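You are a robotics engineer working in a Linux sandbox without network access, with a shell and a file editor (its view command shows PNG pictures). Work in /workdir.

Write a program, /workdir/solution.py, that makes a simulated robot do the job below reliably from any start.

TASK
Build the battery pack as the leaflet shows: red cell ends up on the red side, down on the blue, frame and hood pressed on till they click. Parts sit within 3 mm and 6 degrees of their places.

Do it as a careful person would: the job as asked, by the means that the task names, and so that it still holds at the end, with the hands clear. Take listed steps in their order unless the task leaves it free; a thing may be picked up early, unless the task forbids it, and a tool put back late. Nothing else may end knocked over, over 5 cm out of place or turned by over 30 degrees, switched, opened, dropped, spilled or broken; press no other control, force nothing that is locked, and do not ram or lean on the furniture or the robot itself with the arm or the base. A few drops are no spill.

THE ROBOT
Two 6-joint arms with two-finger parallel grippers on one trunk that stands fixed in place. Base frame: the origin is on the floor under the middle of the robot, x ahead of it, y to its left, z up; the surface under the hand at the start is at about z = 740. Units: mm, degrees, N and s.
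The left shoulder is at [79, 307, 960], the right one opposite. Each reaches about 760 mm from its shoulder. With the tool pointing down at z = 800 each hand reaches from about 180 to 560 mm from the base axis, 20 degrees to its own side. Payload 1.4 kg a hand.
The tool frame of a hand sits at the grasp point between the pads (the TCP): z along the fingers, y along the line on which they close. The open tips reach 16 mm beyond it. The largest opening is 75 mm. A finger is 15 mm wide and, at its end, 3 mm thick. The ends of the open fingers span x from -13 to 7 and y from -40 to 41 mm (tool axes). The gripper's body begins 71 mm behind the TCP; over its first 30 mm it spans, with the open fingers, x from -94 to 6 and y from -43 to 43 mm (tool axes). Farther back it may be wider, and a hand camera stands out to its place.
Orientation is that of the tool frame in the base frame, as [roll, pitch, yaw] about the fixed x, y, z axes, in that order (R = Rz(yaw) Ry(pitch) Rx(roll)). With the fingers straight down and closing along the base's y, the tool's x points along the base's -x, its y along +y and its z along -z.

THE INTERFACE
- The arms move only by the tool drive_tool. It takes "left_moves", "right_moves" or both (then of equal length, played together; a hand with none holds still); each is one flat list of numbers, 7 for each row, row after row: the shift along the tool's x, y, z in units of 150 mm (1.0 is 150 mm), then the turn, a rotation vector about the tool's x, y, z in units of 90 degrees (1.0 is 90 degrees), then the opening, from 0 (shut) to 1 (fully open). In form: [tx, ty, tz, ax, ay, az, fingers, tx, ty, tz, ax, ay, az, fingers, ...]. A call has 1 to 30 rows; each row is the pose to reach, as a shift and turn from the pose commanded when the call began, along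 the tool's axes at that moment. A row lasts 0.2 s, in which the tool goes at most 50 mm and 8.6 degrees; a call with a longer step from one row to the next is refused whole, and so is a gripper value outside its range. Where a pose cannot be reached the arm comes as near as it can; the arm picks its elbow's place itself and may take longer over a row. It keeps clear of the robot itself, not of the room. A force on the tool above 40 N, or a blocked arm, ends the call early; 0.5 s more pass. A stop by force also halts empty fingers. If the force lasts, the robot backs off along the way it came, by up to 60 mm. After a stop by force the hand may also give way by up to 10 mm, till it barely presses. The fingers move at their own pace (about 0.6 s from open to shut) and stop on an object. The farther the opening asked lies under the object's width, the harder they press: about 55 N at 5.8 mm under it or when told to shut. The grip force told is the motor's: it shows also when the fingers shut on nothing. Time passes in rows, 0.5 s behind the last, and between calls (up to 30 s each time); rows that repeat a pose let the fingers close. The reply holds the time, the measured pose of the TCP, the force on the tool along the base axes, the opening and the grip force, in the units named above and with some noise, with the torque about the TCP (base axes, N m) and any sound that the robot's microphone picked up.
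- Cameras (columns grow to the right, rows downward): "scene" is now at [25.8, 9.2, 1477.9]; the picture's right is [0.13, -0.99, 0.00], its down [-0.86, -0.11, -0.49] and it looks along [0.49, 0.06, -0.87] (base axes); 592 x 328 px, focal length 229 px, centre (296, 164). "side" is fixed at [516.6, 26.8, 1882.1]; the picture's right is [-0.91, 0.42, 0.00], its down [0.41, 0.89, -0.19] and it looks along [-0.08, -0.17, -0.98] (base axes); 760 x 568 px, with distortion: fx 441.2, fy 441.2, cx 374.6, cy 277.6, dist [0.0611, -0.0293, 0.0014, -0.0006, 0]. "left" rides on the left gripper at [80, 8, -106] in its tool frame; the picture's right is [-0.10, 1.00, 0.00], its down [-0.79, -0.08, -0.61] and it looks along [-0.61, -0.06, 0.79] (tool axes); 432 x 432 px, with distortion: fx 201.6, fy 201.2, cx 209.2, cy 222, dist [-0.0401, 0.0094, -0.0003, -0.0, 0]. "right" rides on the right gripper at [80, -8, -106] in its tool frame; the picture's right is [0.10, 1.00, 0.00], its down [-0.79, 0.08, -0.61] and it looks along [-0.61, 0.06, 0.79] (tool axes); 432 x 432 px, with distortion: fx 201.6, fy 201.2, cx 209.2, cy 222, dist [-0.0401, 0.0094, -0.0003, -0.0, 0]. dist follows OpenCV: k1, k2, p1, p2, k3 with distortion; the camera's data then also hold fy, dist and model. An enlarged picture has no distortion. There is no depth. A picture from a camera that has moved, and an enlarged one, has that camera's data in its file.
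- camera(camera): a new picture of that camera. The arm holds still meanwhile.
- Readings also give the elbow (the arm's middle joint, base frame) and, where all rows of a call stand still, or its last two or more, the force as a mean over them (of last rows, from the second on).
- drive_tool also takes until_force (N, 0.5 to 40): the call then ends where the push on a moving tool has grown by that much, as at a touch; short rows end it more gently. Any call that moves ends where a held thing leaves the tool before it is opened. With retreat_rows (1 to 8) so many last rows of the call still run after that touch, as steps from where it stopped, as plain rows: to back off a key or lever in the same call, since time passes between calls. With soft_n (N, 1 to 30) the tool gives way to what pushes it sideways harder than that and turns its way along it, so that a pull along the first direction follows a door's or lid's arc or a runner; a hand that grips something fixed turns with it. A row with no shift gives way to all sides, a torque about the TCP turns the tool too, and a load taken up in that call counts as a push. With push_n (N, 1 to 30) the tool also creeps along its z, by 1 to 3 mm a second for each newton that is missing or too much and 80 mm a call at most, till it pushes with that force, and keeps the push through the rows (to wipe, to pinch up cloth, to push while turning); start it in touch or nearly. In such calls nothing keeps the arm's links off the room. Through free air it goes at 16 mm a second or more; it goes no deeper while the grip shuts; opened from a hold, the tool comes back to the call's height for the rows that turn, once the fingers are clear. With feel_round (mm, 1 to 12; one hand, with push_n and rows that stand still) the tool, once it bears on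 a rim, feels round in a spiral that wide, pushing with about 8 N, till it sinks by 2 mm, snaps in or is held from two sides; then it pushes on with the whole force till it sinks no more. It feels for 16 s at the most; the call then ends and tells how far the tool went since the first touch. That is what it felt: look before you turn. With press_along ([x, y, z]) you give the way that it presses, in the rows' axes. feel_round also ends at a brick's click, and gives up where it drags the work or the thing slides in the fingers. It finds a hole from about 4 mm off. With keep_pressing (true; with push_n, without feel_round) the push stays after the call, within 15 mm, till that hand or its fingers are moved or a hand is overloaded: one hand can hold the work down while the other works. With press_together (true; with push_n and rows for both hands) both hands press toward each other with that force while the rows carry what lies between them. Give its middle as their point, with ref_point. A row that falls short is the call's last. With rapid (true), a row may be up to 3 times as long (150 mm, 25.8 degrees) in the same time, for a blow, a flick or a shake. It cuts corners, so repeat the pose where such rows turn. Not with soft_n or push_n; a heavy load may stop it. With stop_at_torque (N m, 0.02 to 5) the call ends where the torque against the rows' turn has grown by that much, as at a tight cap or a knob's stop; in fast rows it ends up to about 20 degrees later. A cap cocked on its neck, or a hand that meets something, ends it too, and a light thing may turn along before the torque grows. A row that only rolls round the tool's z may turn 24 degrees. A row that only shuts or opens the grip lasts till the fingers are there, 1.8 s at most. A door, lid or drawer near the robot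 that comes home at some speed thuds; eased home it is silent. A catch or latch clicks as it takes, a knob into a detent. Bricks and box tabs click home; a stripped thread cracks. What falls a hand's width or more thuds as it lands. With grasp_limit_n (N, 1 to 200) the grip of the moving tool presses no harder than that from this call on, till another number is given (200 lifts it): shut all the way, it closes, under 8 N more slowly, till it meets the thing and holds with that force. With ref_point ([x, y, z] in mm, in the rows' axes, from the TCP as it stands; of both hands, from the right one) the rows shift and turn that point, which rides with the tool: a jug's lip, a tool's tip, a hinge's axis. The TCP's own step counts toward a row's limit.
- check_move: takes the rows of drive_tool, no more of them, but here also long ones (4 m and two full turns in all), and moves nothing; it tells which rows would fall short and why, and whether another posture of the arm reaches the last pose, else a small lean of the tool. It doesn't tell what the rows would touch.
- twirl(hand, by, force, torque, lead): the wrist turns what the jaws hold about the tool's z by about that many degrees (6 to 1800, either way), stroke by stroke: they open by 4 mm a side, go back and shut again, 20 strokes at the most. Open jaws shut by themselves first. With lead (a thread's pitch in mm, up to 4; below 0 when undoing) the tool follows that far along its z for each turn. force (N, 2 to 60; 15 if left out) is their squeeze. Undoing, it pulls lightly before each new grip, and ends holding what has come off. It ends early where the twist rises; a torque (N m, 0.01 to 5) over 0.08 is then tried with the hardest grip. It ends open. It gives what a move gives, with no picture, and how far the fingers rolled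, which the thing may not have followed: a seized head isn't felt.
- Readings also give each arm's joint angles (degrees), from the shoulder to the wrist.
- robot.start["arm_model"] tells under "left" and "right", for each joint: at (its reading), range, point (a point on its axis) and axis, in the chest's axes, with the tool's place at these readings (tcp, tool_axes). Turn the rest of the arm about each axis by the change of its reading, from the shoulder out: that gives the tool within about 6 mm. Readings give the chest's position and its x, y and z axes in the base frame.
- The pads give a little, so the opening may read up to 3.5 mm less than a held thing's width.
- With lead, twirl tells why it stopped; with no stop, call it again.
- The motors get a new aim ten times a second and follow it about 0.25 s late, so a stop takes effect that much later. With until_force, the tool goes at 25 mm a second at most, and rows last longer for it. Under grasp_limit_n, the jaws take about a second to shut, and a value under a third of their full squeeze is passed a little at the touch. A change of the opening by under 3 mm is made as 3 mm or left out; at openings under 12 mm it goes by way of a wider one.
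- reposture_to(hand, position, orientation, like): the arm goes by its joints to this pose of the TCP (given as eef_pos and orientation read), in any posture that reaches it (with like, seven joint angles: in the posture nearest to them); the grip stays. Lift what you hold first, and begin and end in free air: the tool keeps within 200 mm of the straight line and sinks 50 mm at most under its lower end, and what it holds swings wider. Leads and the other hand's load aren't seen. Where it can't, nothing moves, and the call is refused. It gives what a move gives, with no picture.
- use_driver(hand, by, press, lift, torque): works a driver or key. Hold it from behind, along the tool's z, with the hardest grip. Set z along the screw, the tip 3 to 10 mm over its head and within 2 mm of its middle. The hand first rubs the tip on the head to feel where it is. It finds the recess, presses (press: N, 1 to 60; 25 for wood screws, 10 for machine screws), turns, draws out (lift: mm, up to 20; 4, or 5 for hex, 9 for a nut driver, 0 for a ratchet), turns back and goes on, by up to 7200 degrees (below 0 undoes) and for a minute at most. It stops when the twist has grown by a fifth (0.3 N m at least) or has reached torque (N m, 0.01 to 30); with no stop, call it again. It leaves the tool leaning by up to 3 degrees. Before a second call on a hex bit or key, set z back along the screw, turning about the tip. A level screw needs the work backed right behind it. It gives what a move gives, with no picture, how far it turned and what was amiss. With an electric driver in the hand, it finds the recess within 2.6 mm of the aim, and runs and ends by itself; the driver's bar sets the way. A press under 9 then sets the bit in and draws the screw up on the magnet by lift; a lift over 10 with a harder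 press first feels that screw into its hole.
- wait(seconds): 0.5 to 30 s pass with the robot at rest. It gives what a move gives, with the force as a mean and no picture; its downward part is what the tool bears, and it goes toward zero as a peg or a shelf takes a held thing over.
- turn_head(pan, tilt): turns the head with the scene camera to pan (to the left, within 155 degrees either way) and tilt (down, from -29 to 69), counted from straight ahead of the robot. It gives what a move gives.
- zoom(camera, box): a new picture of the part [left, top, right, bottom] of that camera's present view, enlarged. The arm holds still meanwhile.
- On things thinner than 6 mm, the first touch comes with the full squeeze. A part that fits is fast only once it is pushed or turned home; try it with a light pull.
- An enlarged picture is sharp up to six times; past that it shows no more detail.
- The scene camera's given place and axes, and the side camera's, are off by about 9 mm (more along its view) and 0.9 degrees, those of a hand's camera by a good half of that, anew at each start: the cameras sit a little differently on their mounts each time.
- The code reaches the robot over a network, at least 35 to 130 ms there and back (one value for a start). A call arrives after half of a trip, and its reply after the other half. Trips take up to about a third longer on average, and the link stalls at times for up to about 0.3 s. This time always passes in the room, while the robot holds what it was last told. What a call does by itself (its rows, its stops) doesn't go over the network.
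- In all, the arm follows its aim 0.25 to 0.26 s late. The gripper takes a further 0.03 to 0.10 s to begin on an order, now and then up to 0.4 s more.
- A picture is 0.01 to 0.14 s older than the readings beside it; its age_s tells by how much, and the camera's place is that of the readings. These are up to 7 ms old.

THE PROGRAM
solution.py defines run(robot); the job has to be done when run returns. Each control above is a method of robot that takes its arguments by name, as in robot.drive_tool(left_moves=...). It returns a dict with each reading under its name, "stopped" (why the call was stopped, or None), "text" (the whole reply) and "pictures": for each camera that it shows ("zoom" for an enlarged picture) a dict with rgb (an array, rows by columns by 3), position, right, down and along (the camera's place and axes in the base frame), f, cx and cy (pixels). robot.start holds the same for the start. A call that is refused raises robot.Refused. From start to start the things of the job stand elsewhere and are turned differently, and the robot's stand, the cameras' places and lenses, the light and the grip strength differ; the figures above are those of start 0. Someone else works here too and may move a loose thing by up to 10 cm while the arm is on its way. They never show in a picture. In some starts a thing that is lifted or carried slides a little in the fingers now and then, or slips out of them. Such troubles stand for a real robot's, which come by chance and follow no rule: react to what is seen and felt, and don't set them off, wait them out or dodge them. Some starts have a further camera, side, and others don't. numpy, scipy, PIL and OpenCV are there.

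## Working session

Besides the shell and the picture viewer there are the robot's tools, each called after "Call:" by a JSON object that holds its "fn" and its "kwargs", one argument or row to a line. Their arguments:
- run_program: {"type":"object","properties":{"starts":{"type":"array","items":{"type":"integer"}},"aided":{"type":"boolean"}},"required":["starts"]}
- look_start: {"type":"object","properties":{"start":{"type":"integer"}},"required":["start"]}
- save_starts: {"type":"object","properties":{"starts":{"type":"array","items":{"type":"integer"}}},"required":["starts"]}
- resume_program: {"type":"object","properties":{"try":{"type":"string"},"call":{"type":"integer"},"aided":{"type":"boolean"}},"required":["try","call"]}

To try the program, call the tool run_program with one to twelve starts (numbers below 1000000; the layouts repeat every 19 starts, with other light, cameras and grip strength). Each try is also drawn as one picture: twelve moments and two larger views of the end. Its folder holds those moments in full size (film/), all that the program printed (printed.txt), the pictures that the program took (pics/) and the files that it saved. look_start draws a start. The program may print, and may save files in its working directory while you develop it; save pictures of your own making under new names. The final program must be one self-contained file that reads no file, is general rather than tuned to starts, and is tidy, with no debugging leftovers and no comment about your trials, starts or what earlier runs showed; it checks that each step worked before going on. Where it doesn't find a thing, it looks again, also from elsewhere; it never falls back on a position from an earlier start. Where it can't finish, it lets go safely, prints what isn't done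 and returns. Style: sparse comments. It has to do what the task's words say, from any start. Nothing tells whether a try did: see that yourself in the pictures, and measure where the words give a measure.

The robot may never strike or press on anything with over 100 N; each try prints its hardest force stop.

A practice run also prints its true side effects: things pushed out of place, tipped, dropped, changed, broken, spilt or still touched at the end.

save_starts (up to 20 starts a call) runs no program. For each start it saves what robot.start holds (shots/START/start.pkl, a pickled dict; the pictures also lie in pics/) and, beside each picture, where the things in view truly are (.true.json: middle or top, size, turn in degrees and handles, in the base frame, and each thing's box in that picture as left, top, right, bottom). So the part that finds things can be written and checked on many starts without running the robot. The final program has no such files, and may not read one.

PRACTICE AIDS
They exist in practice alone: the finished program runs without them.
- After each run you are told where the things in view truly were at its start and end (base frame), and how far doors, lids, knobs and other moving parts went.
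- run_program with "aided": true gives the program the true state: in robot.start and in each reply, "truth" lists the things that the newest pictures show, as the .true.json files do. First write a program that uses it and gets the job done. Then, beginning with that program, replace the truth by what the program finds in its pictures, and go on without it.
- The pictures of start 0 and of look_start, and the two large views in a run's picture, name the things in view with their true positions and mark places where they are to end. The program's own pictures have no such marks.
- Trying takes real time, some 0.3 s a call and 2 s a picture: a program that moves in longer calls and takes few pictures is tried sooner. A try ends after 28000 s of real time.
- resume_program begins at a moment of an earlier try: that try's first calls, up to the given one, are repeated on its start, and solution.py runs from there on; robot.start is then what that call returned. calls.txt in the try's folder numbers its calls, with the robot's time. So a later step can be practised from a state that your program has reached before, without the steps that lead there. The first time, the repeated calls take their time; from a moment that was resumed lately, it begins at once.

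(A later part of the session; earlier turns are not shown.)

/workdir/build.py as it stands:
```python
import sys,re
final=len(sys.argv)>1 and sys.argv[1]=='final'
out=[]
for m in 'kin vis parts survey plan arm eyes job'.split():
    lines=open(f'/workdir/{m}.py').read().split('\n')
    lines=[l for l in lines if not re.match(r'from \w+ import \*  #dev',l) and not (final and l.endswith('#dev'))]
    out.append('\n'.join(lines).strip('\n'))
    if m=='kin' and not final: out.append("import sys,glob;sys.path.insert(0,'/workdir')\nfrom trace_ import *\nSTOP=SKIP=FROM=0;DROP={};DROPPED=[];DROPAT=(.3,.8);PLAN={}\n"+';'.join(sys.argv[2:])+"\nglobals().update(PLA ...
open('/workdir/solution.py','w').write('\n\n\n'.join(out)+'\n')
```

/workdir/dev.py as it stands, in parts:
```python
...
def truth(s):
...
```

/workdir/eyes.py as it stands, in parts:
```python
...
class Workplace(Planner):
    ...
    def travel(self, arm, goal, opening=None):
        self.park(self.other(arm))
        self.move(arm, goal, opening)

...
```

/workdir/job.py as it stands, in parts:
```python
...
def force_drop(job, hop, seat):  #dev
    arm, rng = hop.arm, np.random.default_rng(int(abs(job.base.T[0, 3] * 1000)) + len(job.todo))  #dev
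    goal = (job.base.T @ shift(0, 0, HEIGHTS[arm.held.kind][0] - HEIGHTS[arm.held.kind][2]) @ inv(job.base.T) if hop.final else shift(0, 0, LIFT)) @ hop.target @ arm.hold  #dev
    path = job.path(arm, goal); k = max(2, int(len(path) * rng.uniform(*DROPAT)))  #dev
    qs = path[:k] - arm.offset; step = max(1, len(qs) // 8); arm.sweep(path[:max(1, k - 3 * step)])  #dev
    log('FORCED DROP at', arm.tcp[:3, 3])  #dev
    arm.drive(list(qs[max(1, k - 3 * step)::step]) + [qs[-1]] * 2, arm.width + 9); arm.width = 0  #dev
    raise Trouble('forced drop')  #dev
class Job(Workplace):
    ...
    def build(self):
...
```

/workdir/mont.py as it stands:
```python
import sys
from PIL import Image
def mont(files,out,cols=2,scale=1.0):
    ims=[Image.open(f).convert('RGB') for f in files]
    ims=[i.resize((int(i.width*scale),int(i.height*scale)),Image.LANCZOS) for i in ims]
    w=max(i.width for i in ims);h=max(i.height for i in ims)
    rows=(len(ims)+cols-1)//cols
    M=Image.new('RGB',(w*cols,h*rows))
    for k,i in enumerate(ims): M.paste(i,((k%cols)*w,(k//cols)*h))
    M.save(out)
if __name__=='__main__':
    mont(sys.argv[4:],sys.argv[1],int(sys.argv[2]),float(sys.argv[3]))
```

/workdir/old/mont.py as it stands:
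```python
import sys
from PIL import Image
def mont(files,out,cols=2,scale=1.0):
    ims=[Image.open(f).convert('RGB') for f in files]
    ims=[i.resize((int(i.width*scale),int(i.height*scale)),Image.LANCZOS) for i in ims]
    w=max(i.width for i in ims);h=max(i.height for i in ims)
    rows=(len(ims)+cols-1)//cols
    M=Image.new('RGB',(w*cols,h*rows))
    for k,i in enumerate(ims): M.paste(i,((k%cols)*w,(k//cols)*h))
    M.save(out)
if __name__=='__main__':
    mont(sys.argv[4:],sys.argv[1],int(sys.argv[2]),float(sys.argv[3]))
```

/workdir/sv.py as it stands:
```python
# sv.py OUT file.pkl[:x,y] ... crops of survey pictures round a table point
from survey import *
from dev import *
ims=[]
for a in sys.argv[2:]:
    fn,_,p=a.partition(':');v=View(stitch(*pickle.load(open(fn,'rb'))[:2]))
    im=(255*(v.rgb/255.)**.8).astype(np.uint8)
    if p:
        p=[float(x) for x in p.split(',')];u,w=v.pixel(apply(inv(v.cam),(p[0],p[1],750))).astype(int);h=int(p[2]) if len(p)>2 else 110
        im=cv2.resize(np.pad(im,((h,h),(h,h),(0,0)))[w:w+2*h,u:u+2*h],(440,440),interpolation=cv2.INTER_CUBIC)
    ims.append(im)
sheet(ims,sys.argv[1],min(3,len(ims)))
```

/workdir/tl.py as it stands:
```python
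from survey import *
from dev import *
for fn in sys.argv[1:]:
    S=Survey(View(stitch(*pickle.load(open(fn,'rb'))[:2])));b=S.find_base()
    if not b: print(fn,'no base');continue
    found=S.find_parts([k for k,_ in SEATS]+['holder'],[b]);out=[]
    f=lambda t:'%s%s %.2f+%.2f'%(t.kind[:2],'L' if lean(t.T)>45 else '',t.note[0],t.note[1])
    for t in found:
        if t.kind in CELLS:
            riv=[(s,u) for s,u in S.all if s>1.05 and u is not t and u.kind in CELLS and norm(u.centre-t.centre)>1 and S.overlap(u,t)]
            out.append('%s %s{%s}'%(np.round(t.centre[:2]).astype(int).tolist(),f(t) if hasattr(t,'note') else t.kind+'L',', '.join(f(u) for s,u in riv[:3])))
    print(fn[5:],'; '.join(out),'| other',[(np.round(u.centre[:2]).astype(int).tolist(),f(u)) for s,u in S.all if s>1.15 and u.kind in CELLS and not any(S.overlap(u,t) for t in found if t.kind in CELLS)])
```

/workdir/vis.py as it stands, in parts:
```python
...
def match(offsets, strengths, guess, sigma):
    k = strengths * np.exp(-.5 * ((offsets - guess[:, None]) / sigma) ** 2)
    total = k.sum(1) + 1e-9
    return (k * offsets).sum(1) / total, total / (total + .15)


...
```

```bash
cd /workdir
for s in 45 46 47 50 51; do echo == $s; grep -h "FORCED\|TROUBLE\|PROPPED\|TEXT\|found by" runs/034_start$s/log.txt | uniq | cut -c1-110 | tr '\n' ';' | sed 's/TROUBLE forced drop//g; s/FORCED DROP at/D/g'; echo; done; for s in 52 53 54; do echo == $s; grep -h "FORCED\|TROUBLE\|PROPPED\|TEXT\|found by\|TAKE [frbh]" runs/034_start$s/log.txt | cut -c1-130 | awk '!s[substr($0,1,60)]++' | head -50; done
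```

```text
== 45
D [606.36 100.27 914.56];  TEXT 104.40 heard: thud; [104.4];D [608.42 193.51 865.13]; [193.4];  PROPPED;D [485.68  10.   906.13];  TEXT 395.90 heard: thud; [395.9];D [519.89  15.72 889.66]; [489.0];TROUBLE the cell with its red end up is not where it was [640.0];
== 46
D [560.24 172.13 897.37]; [98.1];D [617.95 166.17 886.66]; [223.3];D [559.88  36.26 876.53]; [442.5];D [648.23 -15.26 911.26]; [544.8];
== 47
D [601.41 323.04 895.52]; [108.2];D [562.3  317.94 915.74];  TEXT 206.70 heard: thud; [206.7];TROUBLE no grip reaches the cell with its red end down [262.9];TROUBLE the cell with its red end down is not where it was [318.4];TROUBLE the cell with its red end down is not where it was [387.8];  PROPPED;TROUBLE no grip reaches the cell with its red end down [502.1];  found by hand plus [550.91 280.15 774.77] 0.16;TROUBLE the cell with its red end up is not where it was [729.9];D [536.03 220.31 876.64]; [783.8];D [533.2  183.81 901.61];  TEXT 873.10 heard: thud; [873.1];TROUBLE a pose is out of the reach of the left arm [910.2];TROUBLE the cell with its red end up is not where it was [945.9];TROUBLE the base is not seen [1003.9];
== 50
D [605.75 114.06 904.42];  TEXT 108.40 heard: thud; [108.4];D [563.39 -22.42 943.68]; [306.7];D [543.58 -57.02 921.15]; [432.3];TROUBLE the cell with its red end up is not where it was [470.2];TROUBLE something is in the way of the right hand [566.5];TROUBLE the base is not seen [622.8];  PROPPED;
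== 51
D [581.58  -4.9  908.3 ]; [92.0];D [589.01 -88.64 907.32]; [373.4];TROUBLE the cell with its red end up is not where it was [481.0];TROUBLE the cell with its red end up is not where it was [533.5];TROUBLE the cell with its red end up is not where it was [569.2];D [469.2   31.58 798.82]; [644.9];
== 52
TAKE frame left final q [-38.41  53.97  89.43 -14.42 -12.71  -9.98] cost 2.84 [350.4]
FORCED DROP at [597.66 114.57 848.44]
TROUBLE forced drop [372.1]
TAKE frame left final q [-22.8   52.42  89.17  -8.05 -14.8  -13.4 ] cost 2.72 [385.7]
  TEXT 481.00 heard: snap
TAKE blue left stage q [-19.07  33.73 110.29  29.3    9.89  56.05] cost 16.19 [495.6]
FORCED DROP at [416.2  185.49 816.48]
TROUBLE forced drop [530.9]
TAKE blue left final q [ -6.04  37.01 109.47  31.24  39.97  86.81] cost 4.89 [543.7]
TAKE red right stage q [22.79 47.5  85.3  41.5   5.66 45.26] cost 15.77 [612.0]
FORCED DROP at [ 386.11 -112.7   811.33]
TROUBLE forced drop [647.8]
TROUBLE the red bus bar is not seen [724.7]
TROUBLE the red bus bar is not seen [800.8]
TROUBLE the red bus bar is not seen [876.7]
TROUBLE the red bus bar is not seen [951.0]
TROUBLE the red bus bar is not seen [1025.8]
TROUBLE the red bus bar is not seen [1101.6]
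TROUBLE the red bus bar is not seen [1181.8]
  found by hand red [ 333.15 -121.55  753.28] 0.02
TAKE red left final q [-59.01  37.97 116.36 -17.26 -10.74 -11.36] cost 5.43 [1260.0]
TROUBLE the red bus bar is not where it was [1280.7]
  found by hand red [ 333.18 -121.63  753.32] 0.02
TAKE red left final q [ -61.22   65.28   52.14   71.84  -26.57 -110.02] cost 9.13 [1361.5]
TROUBLE the red bus bar is not where it was [1381.7]
  found by hand red [ 332.72 -120.9   753.33] 0.02
TAKE red left final q [-59.08  37.86 116.54 -17.29 -10.92 -11.5 ] cost 11.52 [1462.8]
TROUBLE the red bus bar is not where it was [1483.4]
  found by hand red [ 333.23 -121.54  753.33] 0.02
TAKE red left final q [-48.08  59.86  67.64  38.77  42.2   69.99] cost 4.94 [1565.6]
TROUBLE the red bus bar is not where it was [1587.1]
  found by hand red [ 333.15 -121.61  753.31] 0.02
TAKE red left final q [ -61.22   65.31   52.08   71.92  -26.53 -110.1 ] cost 15.16 [1671.3]
TROUBLE the red bus bar is not where it was [1691.8]
  found by hand red [ 332.96 -121.42  753.27] 0.02
TAKE red left final q [-59.09  37.95 116.42 -17.28 -10.93 -11.52] cost 17.48 [1771.5]
TROUBLE the red bus bar is not where it was [1791.9]
== 53
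TAKE frame left final q [-32.25  60.16  77.61  -7.64  16.03  12.66] cost 3.29 [349.0]
FORCED DROP at [575.42 -15.49 851.06]
TROUBLE forced drop [373.3]
TAKE frame left final q [-39.72  57.07  84.6  -13.41  -2.16  -1.47] cost 3.53 [388.4]
TROUBLE the frame is not where it was [408.9]
TAKE frame left final q [-30.    62.89  72.26  -6.71   5.5    4.58] cost 3.78 [424.4]
TROUBLE the frame is not where it was [445.0]
TAKE frame right final q [ 24.79  42.68 115.1  -29.82   1.31   1.4 ] cost 4.26 [460.2]
TROUBLE the base is not seen [509.5]
TAKE frame left final q [-26.83  62.5   71.39   0.73  28.11  25.04] cost 3.78 [558.1]
TROUBLE the base is not seen [604.7]
TAKE frame left final q [-29.37  28.78 131.5  -18.77  10.9   13.11] cost 3.20 [652.3]
  TEXT 747.70 heard: snap
  TEXT 747.70 stopped in row 10 (left hand): the arm was blocked (hand on something outside); the commanded pose is now the measur
TAKE blue left final q [-59.67  63.91  63.88  44.5  -51.39 -80.1 ] cost 6.93 [759.6]
FORCED DROP at [459.62 -67.52 809.64]
TROUBLE forced drop [798.5]
TAKE blue left final q [-52.63  56.48  78.54  20.92 -42.79 -56.36] cost 4.70 [814.4]
TAKE red right final q [-23.67  30.62 131.24   8.83 -51.64 -78.  ] cost 7.29 [888.7]
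FORCED DROP at [ 541.96 -191.05  873.96]
TROUBLE forced drop [931.7]
TROUBLE the red bus bar is not seen [1011.0]
TROUBLE the red bus bar is not seen [1091.0]
TROUBLE the red bus bar is not seen [1170.4]
  found by hand red [687.21 -42.41 753.29] 0.11
TAKE red right stage q [20.89 68.95 57.5   5.81 -6.84 -6.14] cost 19.46 [1254.8]
TROUBLE the red bus bar is not where it was [1263.8]
  found by hand red [682.15 -44.41 753.31] 0.00
TAKE red right stage q [24.46 67.96 59.34  5.56 10.33  9.44] cost 19.48 [1349.4]
TROUBLE a pose is out of the reach of the right arm [1358.4]
  found by hand red [680.   -46.53 753.25] 0.06
TAKE red right stage q [28.27 70.52 55.47  8.75 28.96 25.57] cost 20.26 [1444.8]
  PROPPED
TROUBLE a pose is out of the reach of the right arm [1453.5]
  found by hand red [681.36 -45.66 753.28] 0.03
TAKE red right stage q [ 15.28  74.36  46.87  16.68 -33.87 -31.66] cost 21.31 [1539.4]
TROUBLE the red bus bar is not where it was [1548.4]
  found by hand red [680.11 -46.73 753.26] 0.06
TAKE red right stage q [20.69 66.83 61.73  3.92 -7.17 -6.53] cost 25.12 [1635.7]
TROUBLE the red bus bar is not where it was [1644.5]
  found by hand red [680.48 -45.53 753.26] 0.02
TAKE red right stage q [24.44 67.43 60.42  5.02 10.34  9.43] cost 25.43 [1731.9]
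TROUBLE a pose is out of the reach of the right arm [1741.1]
  found by hand red [681.5  -45.66 753.29] 0.05
TAKE red right stage q [28.29 71.09 54.28  9.44 29.03 25.69] cost 26.36 [1828.1]
TROUBLE the red bus bar is not where it was [1839.3]
  found by hand red [679.61 -48.37 753.25] 0.14
TAKE red left stage q [-32.97  79.7   40.91   4.15 -10.76  -7.53] cost 26.48 [1928.6]
TROUBLE the red bus bar is not where it was [1952.4]
  found by hand red [676.58 -49.48 753.22] 0.22
== 54
TAKE frame right final q [ -7.19  36.26 119.07 -16.04 -17.97 -19.55] cost 2.78 [394.6]
FORCED DROP at [ 552.76 -237.6   866.72]
TROUBLE forced drop [422.6]
TAKE frame right final q [  6.26  42.07 105.13  -6.44  -7.44  -8.91] cost 2.63 [436.0]
  TEXT 535.90 heard: snap
TAKE blue right stage q [  3.    31.51 115.85  29.41   7.32  66.13] cost 16.21 [549.0]
FORCED DROP at [ 384.03 -278.86  815.15]
TROUBLE forced drop [582.3]
TAKE blue right final q [ 19.35  35.15 114.49  38.37  39.19 102.8 ] cost 7.67 [594.2]
TAKE red right final q [-12.06  52.03  87.94  52.29  50.95 105.67] cost 10.74 [664.5]
FORCED DROP at [ 475.24 -331.25  809.49]
TROUBLE forced drop [706.6]
TROUBLE the red bus bar is not seen [787.1]
  found by hand red [ 432.72 -318.71  753.26] 0.09
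TAKE red right final q [ -7.88  25.54 140.18 -21.36 -27.75 -32.86] cost 3.39 [835.9]
  PROPPED
TROUBLE the red bus bar is not where it was [869.8]
  found by hand red [ 434.34 -309.    753.23] 0.11
TAKE red right final q [ 11.46  41.42 106.41  34.05  48.02  92.66] cost 6.45 [950.8]
TROUBLE the red bus bar is not where it was [959.8]
  found by hand red [ 432.67 -319.28  753.28] 0.10
TAKE red right final q [ -7.92  25.52 140.22 -21.46 -27.63 -32.67] cost 3.39 [1004.9]
TROUBLE the red bus bar is not where it was [1039.1]
  found by hand red [ 432.78 -318.94  753.26] 0.10
TAKE red right final q [ -7.88  25.54 140.19 -21.44 -27.65 -32.71] cost 3.39 [1086.1]
TROUBLE the red bus bar is not where it was [1119.7]
TROUBLE the red bus bar is not seen [1204.1]
  found by hand red [ 432.6  -318.17  753.27] 0.09
TAKE red right final q [ -7.68  25.49 140.33 -21.67 -27.41 -32.37] cost 3.38 [1255.6]
TROUBLE the red bus bar is not where it was [1290.3]
TROUBLE the red bus bar is not seen [1376.2]
TROUBLE the red bus bar is not seen [1461.1]
TROUBLE the red bus bar is not seen [1547.9]
  found by hand red [ 432.73 -318.83  753.28] 0.10
TAKE red right final q [ -7.84  25.53 140.22 -21.48 -27.6  -32.64] cost 3.39 [1597.5]
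TROUBLE the red bus bar is not where it was [1631.9]
  found by hand red [ 432.99 -317.24  753.27] 0.11
TAKE red right final q [ -7.54  25.54 140.24 -21.64 -27.44 -32.36] cost 3.38 [1683.6]
TROUBLE the red bus bar is not where it was [1717.8]
  found by hand red [ 433.33 -317.82  753.28] 0.12
TAKE red right final q [ -7.66  25.59 140.11 -21.48 -27.54 -32.51] cost 3.39 [1769.5]
TROUBLE the red bus bar is not where it was [1803.8]
```

```bash
cd /workdir && cat > dr.py <<'E'
# dr.py RUN_start : troubles with the truth of moved things at the next survey
import sys,re
prev=None
for l in open('/workdir/runs/%s/log.txt'%sys.argv[1]):
    l=l.strip()
    if l.startswith('truth'):
        n,t=l.split(' ',2)[1:];t=eval(t)
        ch=[x for x in t if prev is not None and not any(x[0]==y[0] and max(abs(a-b) for a,b in zip(x[1],y[1]))<2 for y in prev) and not (x[0]=='pack' and x[1][2]==789)]
        if ch: print('   T%s'%n,ch)
        prev=t
    elif l.startswith('survey'):
        s=eval(l[7:]);odd=[x for x in s if (x[2]>5 and x[0]!='hood')]
        print('   S',len(s),odd)
    elif re.match('TROUBLE|PROPPED|found|TAKE',l): print(l[:100])
E
python3 dr.py 034_start47 | head -70
```

```text
   S 12 []
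TAKE minus left final q [ 19.6   28.04 116.8   -4.91  -0.18  -0.38] cost 3.20 [73.3]
TROUBLE forced drop [108.2]
   T1 [('pack', [597, 270, 756], 100, -174)]
   S 12 [('minus', [606, 274, 750], 89)]
TAKE minus left final q [  5.74  23.11 125.06  -8.17  -2.64  -3.36] cost 3.29 [121.8]
TAKE minus left final q [ 15.81  15.92 134.91 -10.71   3.8    4.4 ] cost 3.59 [182.8]
TROUBLE forced drop [206.7]
   T2 [('pack', [582, 270, 756], 100, -136), ('pack', [611, 268, 756], 100, 172)]
   S 10 [('minus', [620, 271, 750], 89)]
TROUBLE no grip reaches the cell with its red end down [262.9]
   S 10 [('minus', [620, 271, 750], 89)]
TROUBLE the cell with its red end down is not where it was [318.4]
   S 10 [('minus', [620, 271, 750], 89)]
TAKE minus left stage q [ -13.03   76.37   33.7    72.09  -37.09 -110.3 ] cost 69.60 [374.2]
TROUBLE the cell with its red end down is not where it was [387.8]
   T11 [('pack', [580, 271, 756], 100, -136)]
   S 10 [('minus', [614, 273, 750], 89)]
TAKE minus left stage q [-7.7  68.25 48.5  52.56  1.42 75.71] cost 27.94 [444.7]
PROPPED
TROUBLE no grip reaches the cell with its red end down [502.1]
   T14 [('pack', [575, 272, 756], 100, -142), ('pack', [312, 422, 750], 90, 1)]
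   S 10 [('minus', [317, 422, 750], 89)]
TAKE minus left final q [ 46.67  46.02 103.98  49.44  17.38 -40.24] cost 5.58 [511.0]
found by hand plus [550.91 280.15 774.77] 0.16
TAKE minus left stage q [-21.75  61.8   76.59  43.28 -45.88  87.49] cost 26.86 [612.1]
TAKE minus left final q [ 55.64  51.39  90.34  56.66  12.29 -32.63] cost 5.99 [677.4]
TAKE plus left final q [ -1.71  32.32 110.34  -2.62  -1.14  -1.27] cost 2.81 [725.7]
TROUBLE the cell with its red end up is not where it was [729.9]
   S 9 [('plus', [584, 282, 750], 90)]
TAKE plus left final q [-10.02  19.4  130.87  -8.53 -12.73 -15.58] cost 3.09 [741.7]
TROUBLE forced drop [783.8]
   T18 [('pack', [536, 221, 775], 0, 149)]
   S 9 [('plus', [584, 282, 750], 90)]
TAKE plus left final q [ -9.24  30.51 113.36  -3.76   0.36   0.69] cost 2.84 [797.0]
TAKE plus left final q [-11.96  10.52 143.54 -14.    -1.31  -1.46] cost 3.24 [851.0]
TROUBLE forced drop [873.1]
   T19 [('pack', [495, 204, 751], 90, -117)]
   S 8 [('plus', [499, 208, 750], 90), ('plus', [584, 281, 750], 90)]
TAKE plus left final q [ 12.52  76.8   37.75  69.52  21.7  -79.1 ] cost 13.27 [886.6]
TROUBLE a pose is out of the reach of the left arm [910.2]
   S 8 [('plus', [498, 208, 750], 90), ('plus', [583, 280, 750], 90)]
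TAKE plus left final q [ 12.48  76.26  38.85  68.97  21.69 -79.08] cost 17.94 [922.9]
TROUBLE the cell with its red end up is not where it was [945.9]
   S 8 [('plus', [497, 209, 750], 90), ('plus', [582, 282, 750], 90)]
TAKE plus left final q [ 12.91  67.13  57.38  56.42  22.04 -87.53] cost 19.99 [959.0]
TROUBLE the base is not seen [1003.9]
   T22 [('pack', [402, 77, 775], 0, -26)]
   S 8 [('plus', [496, 210, 750], 90)]
TAKE plus left final q [-32.71  18.98 131.49 -10.02   4.51   5.73] cost 3.07 [1037.9]
TAKE plus left stage q [-11.66  42.38  96.89  29.12   3.39  16.04] cost 20.96 [1104.7]
TAKE plus left final q [ 74.32  39.77 127.53  23.92  36.55 -71.58] cost 5.54 [1144.7]
```

```bash
cd /workdir && python3 dr.py 034_start50 | tail -32; python3 dr.py 034_start51 | tail -28 | head -22; python3 dr.py 034_start53 | grep -A22 "TAKE frame" | head -24; for s in 52 53 54; do python3 dr.py 034_start$s | grep " T" | grep "bus" | head -5; done
```

```text
TAKE minus left final q [  1.07  25.41 127.51 -20.54  -6.58  -6.06] cost 4.26 [72.7]
TROUBLE forced drop [108.4]
   T1 [('pack', [608, 112, 775], 180, -128)]
   S 12 []
TAKE minus left final q [-17.76  47.46  92.13 -11.5    1.82   1.3 ] cost 4.13 [123.8]
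TAKE minus left final q [-16.23  24.17 132.58 -25.77 -20.21 -17.08] cost 4.79 [180.4]
TAKE minus left final q [ -2.51  16.7  141.38 -25.87  -1.93  -1.61] cost 4.10 [229.4]
TAKE plus left final q [-25.96  46.11  88.86   1.09  -4.03  -4.39] cost 3.77 [284.6]
TROUBLE forced drop [306.7]
   T2 [('pack', [478, -16, 751], 90, 80)]
   S 9 [('plus', [470, -19, 775], 179)]
TAKE plus right final q [38.43 51.02 76.4  12.73 -0.91 -1.28] cost 3.23 [322.1]
TAKE plus left final q [-35.54  42.05  99.13  -8.27  10.75   9.73] cost 5.99 [386.6]
TROUBLE forced drop [432.3]
   T3 [('pack', [493, -58, 755], 99, 86)]
   S 8 [('plus', [495, -62, 750], 90), ('plus', [470, -18, 775], 179)]
TAKE plus right stage q [ 52.08  67.3   63.92  50.49  45.7  -87.02] cost 22.54 [447.9]
TROUBLE the cell with its red end up is not where it was [470.2]
   S 8 [('plus', [495, -62, 750], 90), ('plus', [482, -19, 751], 89)]
TAKE plus right stage q [ 31.43  59.    64.7   42.5  -14.63 -46.51] cost 26.39 [486.8]
TAKE plus right final q [-24.66  46.62 115.57  50.11 -21.21  29.78] cost 5.18 [549.1]
TROUBLE something is in the way of the right hand [566.5]
   T5 [('pack', [244, -276, 751], 90, 29)]
   S 8 [('plus', [494, -61, 750], 90), ('plus', [241, -280, 751], 89)]
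TAKE plus right final q [-24.44  42.02 119.77  46.34 -19.39  31.84] cost 11.00 [577.3]
TROUBLE the base is not seen [622.8]
   T6 [('pack', [481, -118, 775], 0, 78)]
   S 8 [('plus', [494, -60, 750], 90)]
TAKE plus right final q [ 22.85  29.46 114.22  -3.57   1.85   2.16] cost 2.81 [658.0]
TAKE plus right stage q [33.49 47.81 88.37 22.66 18.87 39.88] cost 20.21 [726.2]
PROPPED
TAKE plus left final q [-57.27  53.84  88.07  50.76 -22.9   59.98] cost 5.78 [765.4]
   T1 [('pack', [627, 26, 751], 90, -62), ('pack', [573, -22, 750], 90, -54)]
   S 11 [('minus', [574, -20, 751], 90)]
TAKE minus right final q [41.54 56.44 70.44  5.07  1.16  1.02] cost 4.03 [106.1]
TAKE minus right final q [ 50.17  67.08  62.7  -13.49   9.17   4.43] cost 5.29 [181.5]
TAKE minus right stage q [27.02 62.82 65.5  16.09 -5.45 -7.56] cost 21.68 [232.9]
TAKE minus left final q [-14.48  35.43 121.71  28.76  21.23 -74.07] cost 6.73 [268.7]
TAKE plus right final q [38.13 47.22 85.1   7.55 -1.28 -1.36] cost 3.23 [331.3]
TROUBLE forced drop [373.4]
   T4 [('pack', [628, 66, 775], 0, -49), ('pack', [637, 18, 751], 90, -79), ('pack', [620, 43, 750], 90, -79)]
   S 9 [('plus', [609, 42, 775], 179), ('plus', [640, 19, 750], 90)]
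TAKE plus right final q [ 28.27  69.62  54.79  -2.4  -18.5  -11.61] cost 8.20 [387.3]
TAKE plus left stage q [-12.65  68.01  60.98  14.83  54.78  48.12] cost 25.88 [458.7]
TROUBLE the cell with its red end up is not where it was [481.0]
   S 7 [('plus', [591, 42, 775], 179)]
TAKE plus left stage q [-32.74  53.77  96.95 -28.5  -28.48 -16.88] cost 29.77 [495.8]
TROUBLE the cell with its red end up is not where it was [533.5]
   S 8 [('plus', [614, 24, 775], 179), ('plus', [619, 46, 750], 90)]
TAKE plus left stage q [-14.44  70.27  56.56  15.15  53.55  45.87] cost 38.62 [548.6]
TROUBLE the cell with its red end up is not where it was [569.2]
   S 7 [('plus', [619, 46, 750], 90)]
TAKE plus left stage q [-29.59  66.5   59.58  17.74 -26.9  -31.75] cost 22.29 [584.8]
TROUBLE forced drop [644.9]
TAKE frame left final q [-32.25  60.16  77.61  -7.64  16.03  12.66] cost 3.29 [349.0]
TROUBLE forced drop [373.3]
   T1 [('spac', [567, -62, 755], 7, -123)]
   S 6 []
TAKE frame left final q [-39.72  57.07  84.6  -13.41  -2.16  -1.47] cost 3.53 [388.4]
TROUBLE the frame is not where it was [408.9]
   S 6 []
TAKE frame left final q [-30.    62.89  72.26  -6.71   5.5    4.58] cost 3.78 [424.4]
TROUBLE the frame is not where it was [445.0]
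   S 6 []
TAKE frame right final q [ 24.79  42.68 115.1  -29.82   1.31   1.4 ] cost 4.26 [460.2]
TROUBLE the base is not seen [509.5]
   T4 [('spac', [556, -77, 754], 6, -135)]
   S 6 []
TAKE frame left final q [-26.83  62.5   71.39   0.73  28.11  25.04] cost 3.78 [558.1]
TROUBLE the base is not seen [604.7]
   T5 [('spac', [410, 31, 749], 0, -106)]
   S 6 []
TAKE frame left final q [-29.37  28.78 131.5  -18.77  10.9   13.11] cost 3.20 [652.3]
TAKE blue left final q [-59.67  63.91  63.88  44.5  -51.39 -80.1 ] cost 6.93 [759.6]
TROUBLE forced drop [798.5]
   T6 [('bus', [438, -50, 754], 0, -36), ('spac', [630, 60, 822], 0, -90)]
   S 5 []
TAKE blue left final q [-52.63  56.48  78.54  20.92 -42.79 -56.36] cost 4.70 [814.4]
   T2 [('bus', [437, 172, 754], 0, 156), ('spac', [630, 260, 822], 0, -90)]
   T3 [('bus', [327, -121, 750], 90, 106), ('bus', [642, 260, 838], 0, -90)]
   T6 [('bus', [438, -50, 754], 0, -36), ('spac', [630, 60, 822], 0, -90)]
   T7 [('bus', [549, -203, 815], 90, -34), ('bus', [643, 60, 838], 0, -90)]
   T43 [('bus', [440, -145, 754], 0, -39), ('pack', [546, -239, 773], 90, -44)]
   T44 [('bus', [616, 60, 838], 0, -90), ('circ', [526, 124, 749], 0, -127)]
   T2 [('bus', [405, -290, 754], 0, 119), ('spac', [580, -40, 822], 0, -90)]
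   T3 [('bus', [426, -307, 750], 90, 111), ('bus', [592, -40, 838], 0, -90)]
```

```bash
cd /workdir && export V="offset\|LAG\|  mv "; ./lg 034_start47 | grep -B9 "TROUBLE the base is not" | cut -c1-120;  ./lg 034_start50 | grep -B9 "TROUBLE the base is not\|TROUBLE something" | cut -c1-120; ./lg 034_start53 | grep -B12 "TROUBLE the base is not" | cut -c1-120; ./lg 034_start53 | grep -B4 "TROUBLE the frame is not" | cut -c1-120
```

```text
 see 146 l plus q 0.77 moved [-0.27 -0.5 -1.03 0.09 1.2 0. ]
 servo [-0.06 -1.47 0.18] 0.74
 gripped 19.80 21
 see 147 l plus q 0.80 moved [-0.27 0.74 -0.39 0.44 0.86 -0. ]
INSERT plus q [-15.95 38.21 112.73 -39.36 3.79 1.23] [993.4]
 see 148 l base q 0.22 moved [-3.29 12.6 4.22 3. 2.28 0.14]
 see 149 l plus q 0.79 moved [-0.02 -0.14 -0.1 -0.42 0.25 0. ]
 see 150 l base q 0.22 moved [-3.49 12.75 4.25 2.98 2.37 0.23]
 see 151 l plus q 0.80 moved [-0.05 -0.05 -0.04 -0.33 0.35 -0. ]
TROUBLE the base is not seen [1003.9]
 servo [-2.58 1.29 -0.5 ] 0.93
 see 121 r plus q 0.80 moved [-0.06 -0.11 -0.36 -0.26 0.11 -0. ]
 servo [1.31 -1.02 -0.42] 0.38
 see 122 r plus q 0.81 moved [0.64 0.04 0.02 -0.77 0.59 -0. ]
 servo [-0.71 0.68 -2.91] 0.60
 see 123 r plus q 0.80 moved [-0.2 0.48 -0.58 -1. 0.9 0. ]
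 servo [-1.27 0.49 -5.67] 0.32
 see 124 r plus q 0.76 moved [0.47 -0.1 -0.15 0.52 -0.7 0. ]
 servo [-1.36 0.35 -7.94] 1.90
TROUBLE something is in the way of the right hand [566.5]
--
 see 132 r plus q 0.79 moved [0.18 -0.25 0.2 -0.1 0.67 -0. ]
 servo [2.1 -1.15 -3.11] 0.61
 gripped 19.80 21
 see 133 r plus q 0.80 moved [0.41 -1.44 -0.19 -0.4 0.61 -0. ]
INSERT plus q [25.31 36.82 104.21 -17.57 4.32 3.25] [614.0]
 see 134 r base q 0.25 moved [22.51 2.34 -3.57 1.43 -10.3 -0.06]
 see 135 r plus q 0.81 moved [-0. -0.03 0.31 0.1 -1.87 -0. ]
 see 136 r base q 0.26 moved [17.91 -3.82 6.42 0.86 -2.41 -0.22]
 see 137 r plus q 0.82 moved [-0.38 0.04 0.15 0.11 -0.93 -0. ]
TROUBLE the base is not seen [622.8]
 see 138 r frame q 0.75 moved [-0.75 0.64 0.13 -1. 0.13 -0.08]
INSERT frame q [23.55 65.67 49.86 20.79 -27.8 -25.27] [493.4]
WATCH [-91.73 205.69 232.38 1. ] [-10.11 45.97 52.05 55.06 33.82 48.17]
 see 139 l base q 0.76 moved [-0.35 -3.95 -0.86 -0.43 -0.21 -0.92]
 see 140 r base q 0.25 moved [-18.5 -19.27 6.42 -1.2 -3.03 0.13]
 see 141 r frame q 0.70 moved [-0.06 -0.08 -0.6 0.42 -0.36 0.25]
 see 142 l base q 0.76 moved [-0.02 0.05 -0.01 -0.14 0.02 -0.09]
 see 143 l frame q 0.23 moved [2.04 -0.05 -0.83 -2.66 -0.37 1.14]
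 see 144 r base q 0.45 moved [-16.96 -25.44 -8.42 -6.67 1.32 -0.82]
 see 145 r frame q 0.69 moved [0.06 -0.1 -0.28 0.02 -0.41 0.06]
 see 146 l base q 0.76 moved [-0.22 0.2 0.11 -0.07 0.09 -0.07]
 see 147 l frame q 0.23 moved [2.33 2.69 -1.55 -0.82 -2.94 -0.09]
TROUBLE the base is not seen [509.5]
--
WATCH [-103.75 -211.68 215.15 1. ] [20.95 46.91 55.55 37.72 -29.86 -35.77]
 see 154 r base q 0.79 moved [-2.22 0.5 2.44 -0.06 0.11 -0.18]
 see 155 l base q 0.71 moved [-8.66 -14.11 -5.84 -3.64 2.02 0.41]
 GATE 81.13
 see 156 l frame q 0.65 moved [-0.1 -0.23 -0.83 0.57 1.04 0.46]
 see 157 r base q 0.79 moved [0.04 -0.14 0.06 -0.04 -0. -0.03]
 see 158 r frame q 0.36 moved [4.16 -14.62 4.99 -1.87 -3.52 -5.66]
 see 159 l base q 0.71 moved [-8.6 -14.2 -5.63 -3.66 2.01 0.39]
 GATE 79.97
 see 160 l frame q 0.64 moved [0.07 -0.27 -0.32 0.06 0.64 0.21]
 see 161 r base q 0.79 moved [-0.1 -0.35 0.16 -0.06 0.03 -0.06]
 see 162 r frame q 0.43 moved [7.98 -6.27 0.97 -1.57 -3.63 -2.94]
TROUBLE the base is not seen [604.7]
 see 129 l frame q 0.73 moved [0.92 2.8 5.98 -6.12 0.11 3.57]
 GATE 83.43
 see 130 l frame q 0.70 moved [0.92 2.82 6.15 -6.01 0.31 3.42]
 GATE 76.62
TROUBLE the frame is not where it was [408.9]
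--
 see 131 l frame q 0.75 moved [2.2 2.08 5.61 -6.23 0.08 3.44]
 GATE 82.76
 see 132 l frame q 0.74 moved [2.2 2.02 5.71 -6.23 0.16 3.49]
 GATE 81.66
TROUBLE the frame is not where it was [445.0]
```

```bash
cd /workdir && python3 mont.py /tmp/a.png 4 0.7 runs/034_start47/s/148_*.jpg runs/034_start50/s/{134,121,124}_*.jpg runs/034_start53/s/{140,143,155,158}_*.jpg; export V="offset\|LAG"; ./lg 034_start50 "see 118 " | head -16 | cut -c1-200
```

```text
 see 118 r plus q 0.83 moved [5.56 -1.42 -1.16 -0.66 1.42 -0. ]
TAKE plus right final q [-24.66 46.62 115.57 50.11 -21.21 29.78] cost 5.18 [549.1]
 mv r dq [-41.13 -2.72 6.06 -1.39 -29.06 40.93] err [0. 0.05 -0.03 -0.03 0.21 0.15] lag [-0.1 0.59 0.15 -0.43 -0.63 0.15]
 see 119 r plus q 0.83 moved [1.53 0.48 -1.56 -0.71 1.05 -0. ]
 mv r dq [-0.13 4.66 -0.05 -3.95 -0.26 0.09] err [-0.05 0.26 -0.57 0.06 -0.1 -0.03] lag [-0.05 0.37 0.18 -0.51 -0.39 0.28]
 see 120 r plus q 0.82 moved [0.44 0.67 -0.44 -1.18 1.03 -0. ]
 servo [-2.58 1.29 -0.5 ] 0.93
 mv r dq [0. 0. 0.44 0. 0.02 0.21] err [0.07 0.06 0.3 -0.12 -0.18 -0.15] lag [-0.12 0.31 -0.17 0.04 -0.23 0.42]
 see 121 r plus q 0.80 moved [-0.06 -0.11 -0.36 -0.26 0.11 -0. ]
 servo [1.31 -1.02 -0.42] 0.38
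 mv r dq [0.04 4.66 -1.35 -2.96 0.16 -0.08] err [-0.16 -0.61 0.14 0.22 0.01 -0.27] lag [0.04 1.16 -0.36 -0.68 0.27 -0.06]
 see 122 r plus q 0.81 moved [0.64 0.04 0.02 -0.77 0.59 -0. ]
 servo [-0.71 0.68 -2.91] 0.60
 mv r dq [0. 0.98 -0.38 0. -0.09 0.07] err [-0.02 -0.49 -0.47 1.32 -0.24 0.08] lag [0.06 1.22 0.21 -1.43 -0.22 0.3 ]
 see 123 r plus q 0.80 moved [-0.2 0.48 -0.58 -1. 0.9 0. ]
 servo [-1.27 0.49 -5.67] 0.32
```

View /tmp/a.png

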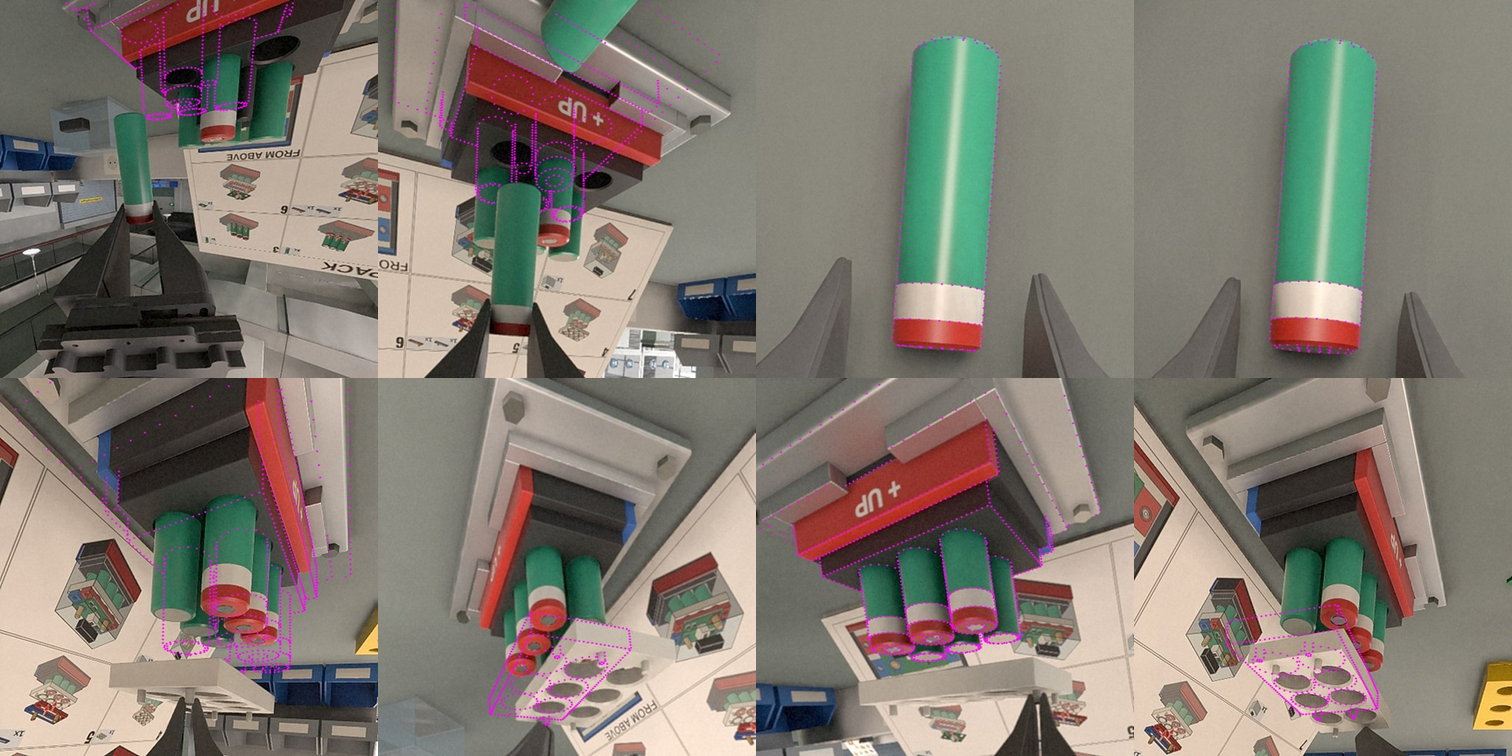

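```bash
cd /workdir && python3 sv.py /tmp/a.png runs/034_start50/survey2.pkl:478,-16,80 runs/034_start51/survey4.pkl:625,35,80 runs/034_start47/survey2.pkl:595,270,80 runs/034_start51/survey1.pkl:627,26,80 runs/034_start52/survey3.pkl:327,-121,80 runs/034_start53/survey7.pkl:580,-220,100; python3 tl.py runs/034_start50/survey2.pkl runs/034_start51/survey{1,4}.pkl runs/034_start47/survey2.pkl
```

```text
034_start50/survey2.pkl [508, 58] pl 0.77+0.81{}; [493, -50] pl 0.77+0.81{}; [618, -23] mi 0.50+0.97{}; [475, -26] mi 0.47+0.89{mi 0.48+0.88, mi 0.48+0.79, plL 0.71+0.44} | other []
034_start51/survey1.pkl [483, 53] pl 0.75+0.81{}; [621, 68] pl 0.72+0.81{}; [515, 116] mi 0.60+0.93{}; [503, 214] mi 0.59+0.89{}; [566, -17] plL 0.65+0.82{} | other []
034_start51/survey4.pkl [621, 70] pl 0.73+0.81{}; [600, 46] mi 0.47+0.89{} | other [([630, 24], 'plL 0.64+0.52')]
034_start47/survey2.pkl [426, 241] pl 0.78+0.81{}; [568, 292] pl 0.72+0.81{}; [481, 265] pl 0.72+0.81{}; [630, 278] plL 0.58+0.76{} | other []
```

View /tmp/a.png

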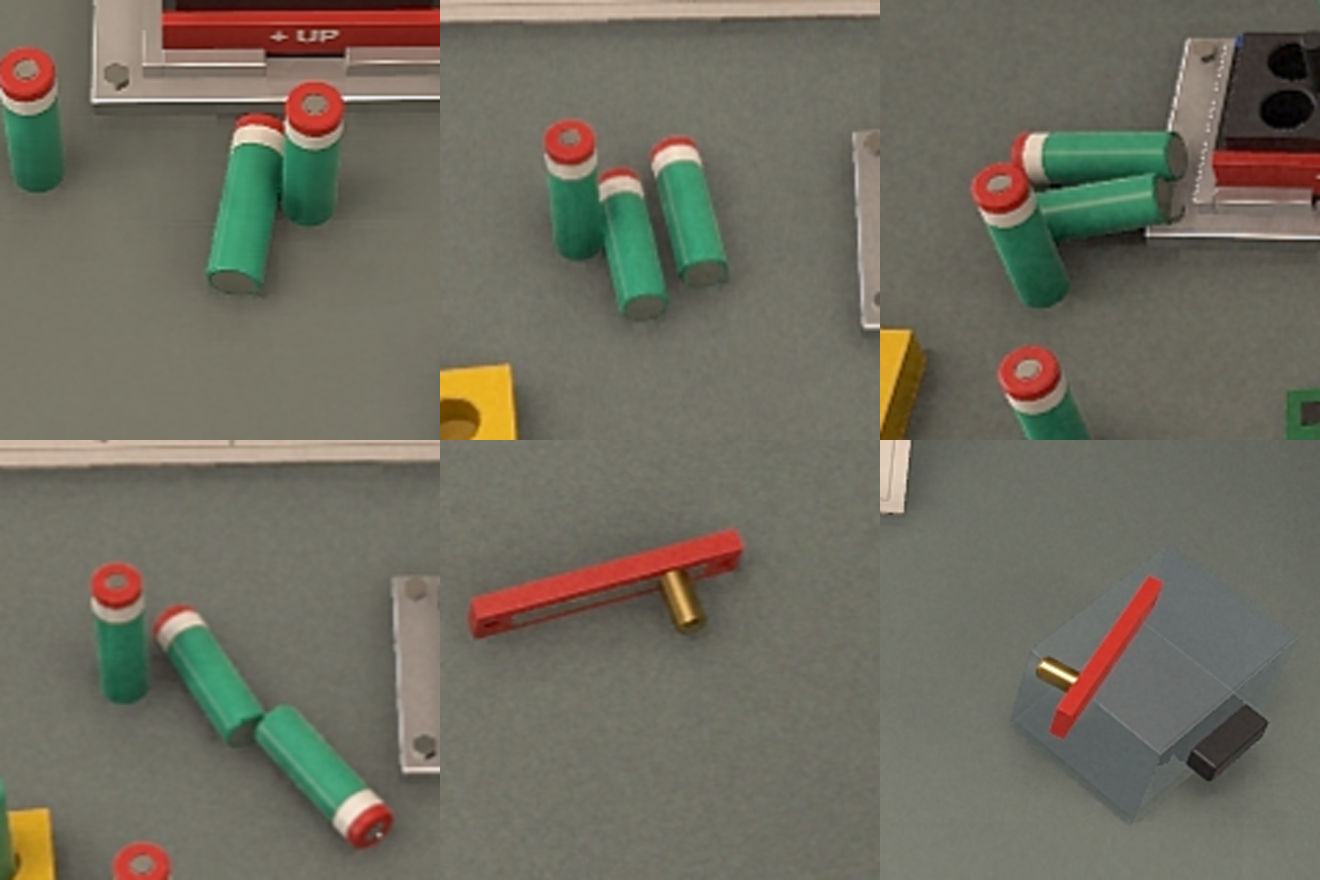

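```bash
cd /workdir
ls runs/034_start53/s | grep wide | head -4; python3 mont.py /tmp/a.png 4 0.24 $(ls runs/034_start53/s/*wide* | head -4)
```

```text
242_wide.jpg
243_wide.jpg
244_wide.jpg
245_wide.jpg
```

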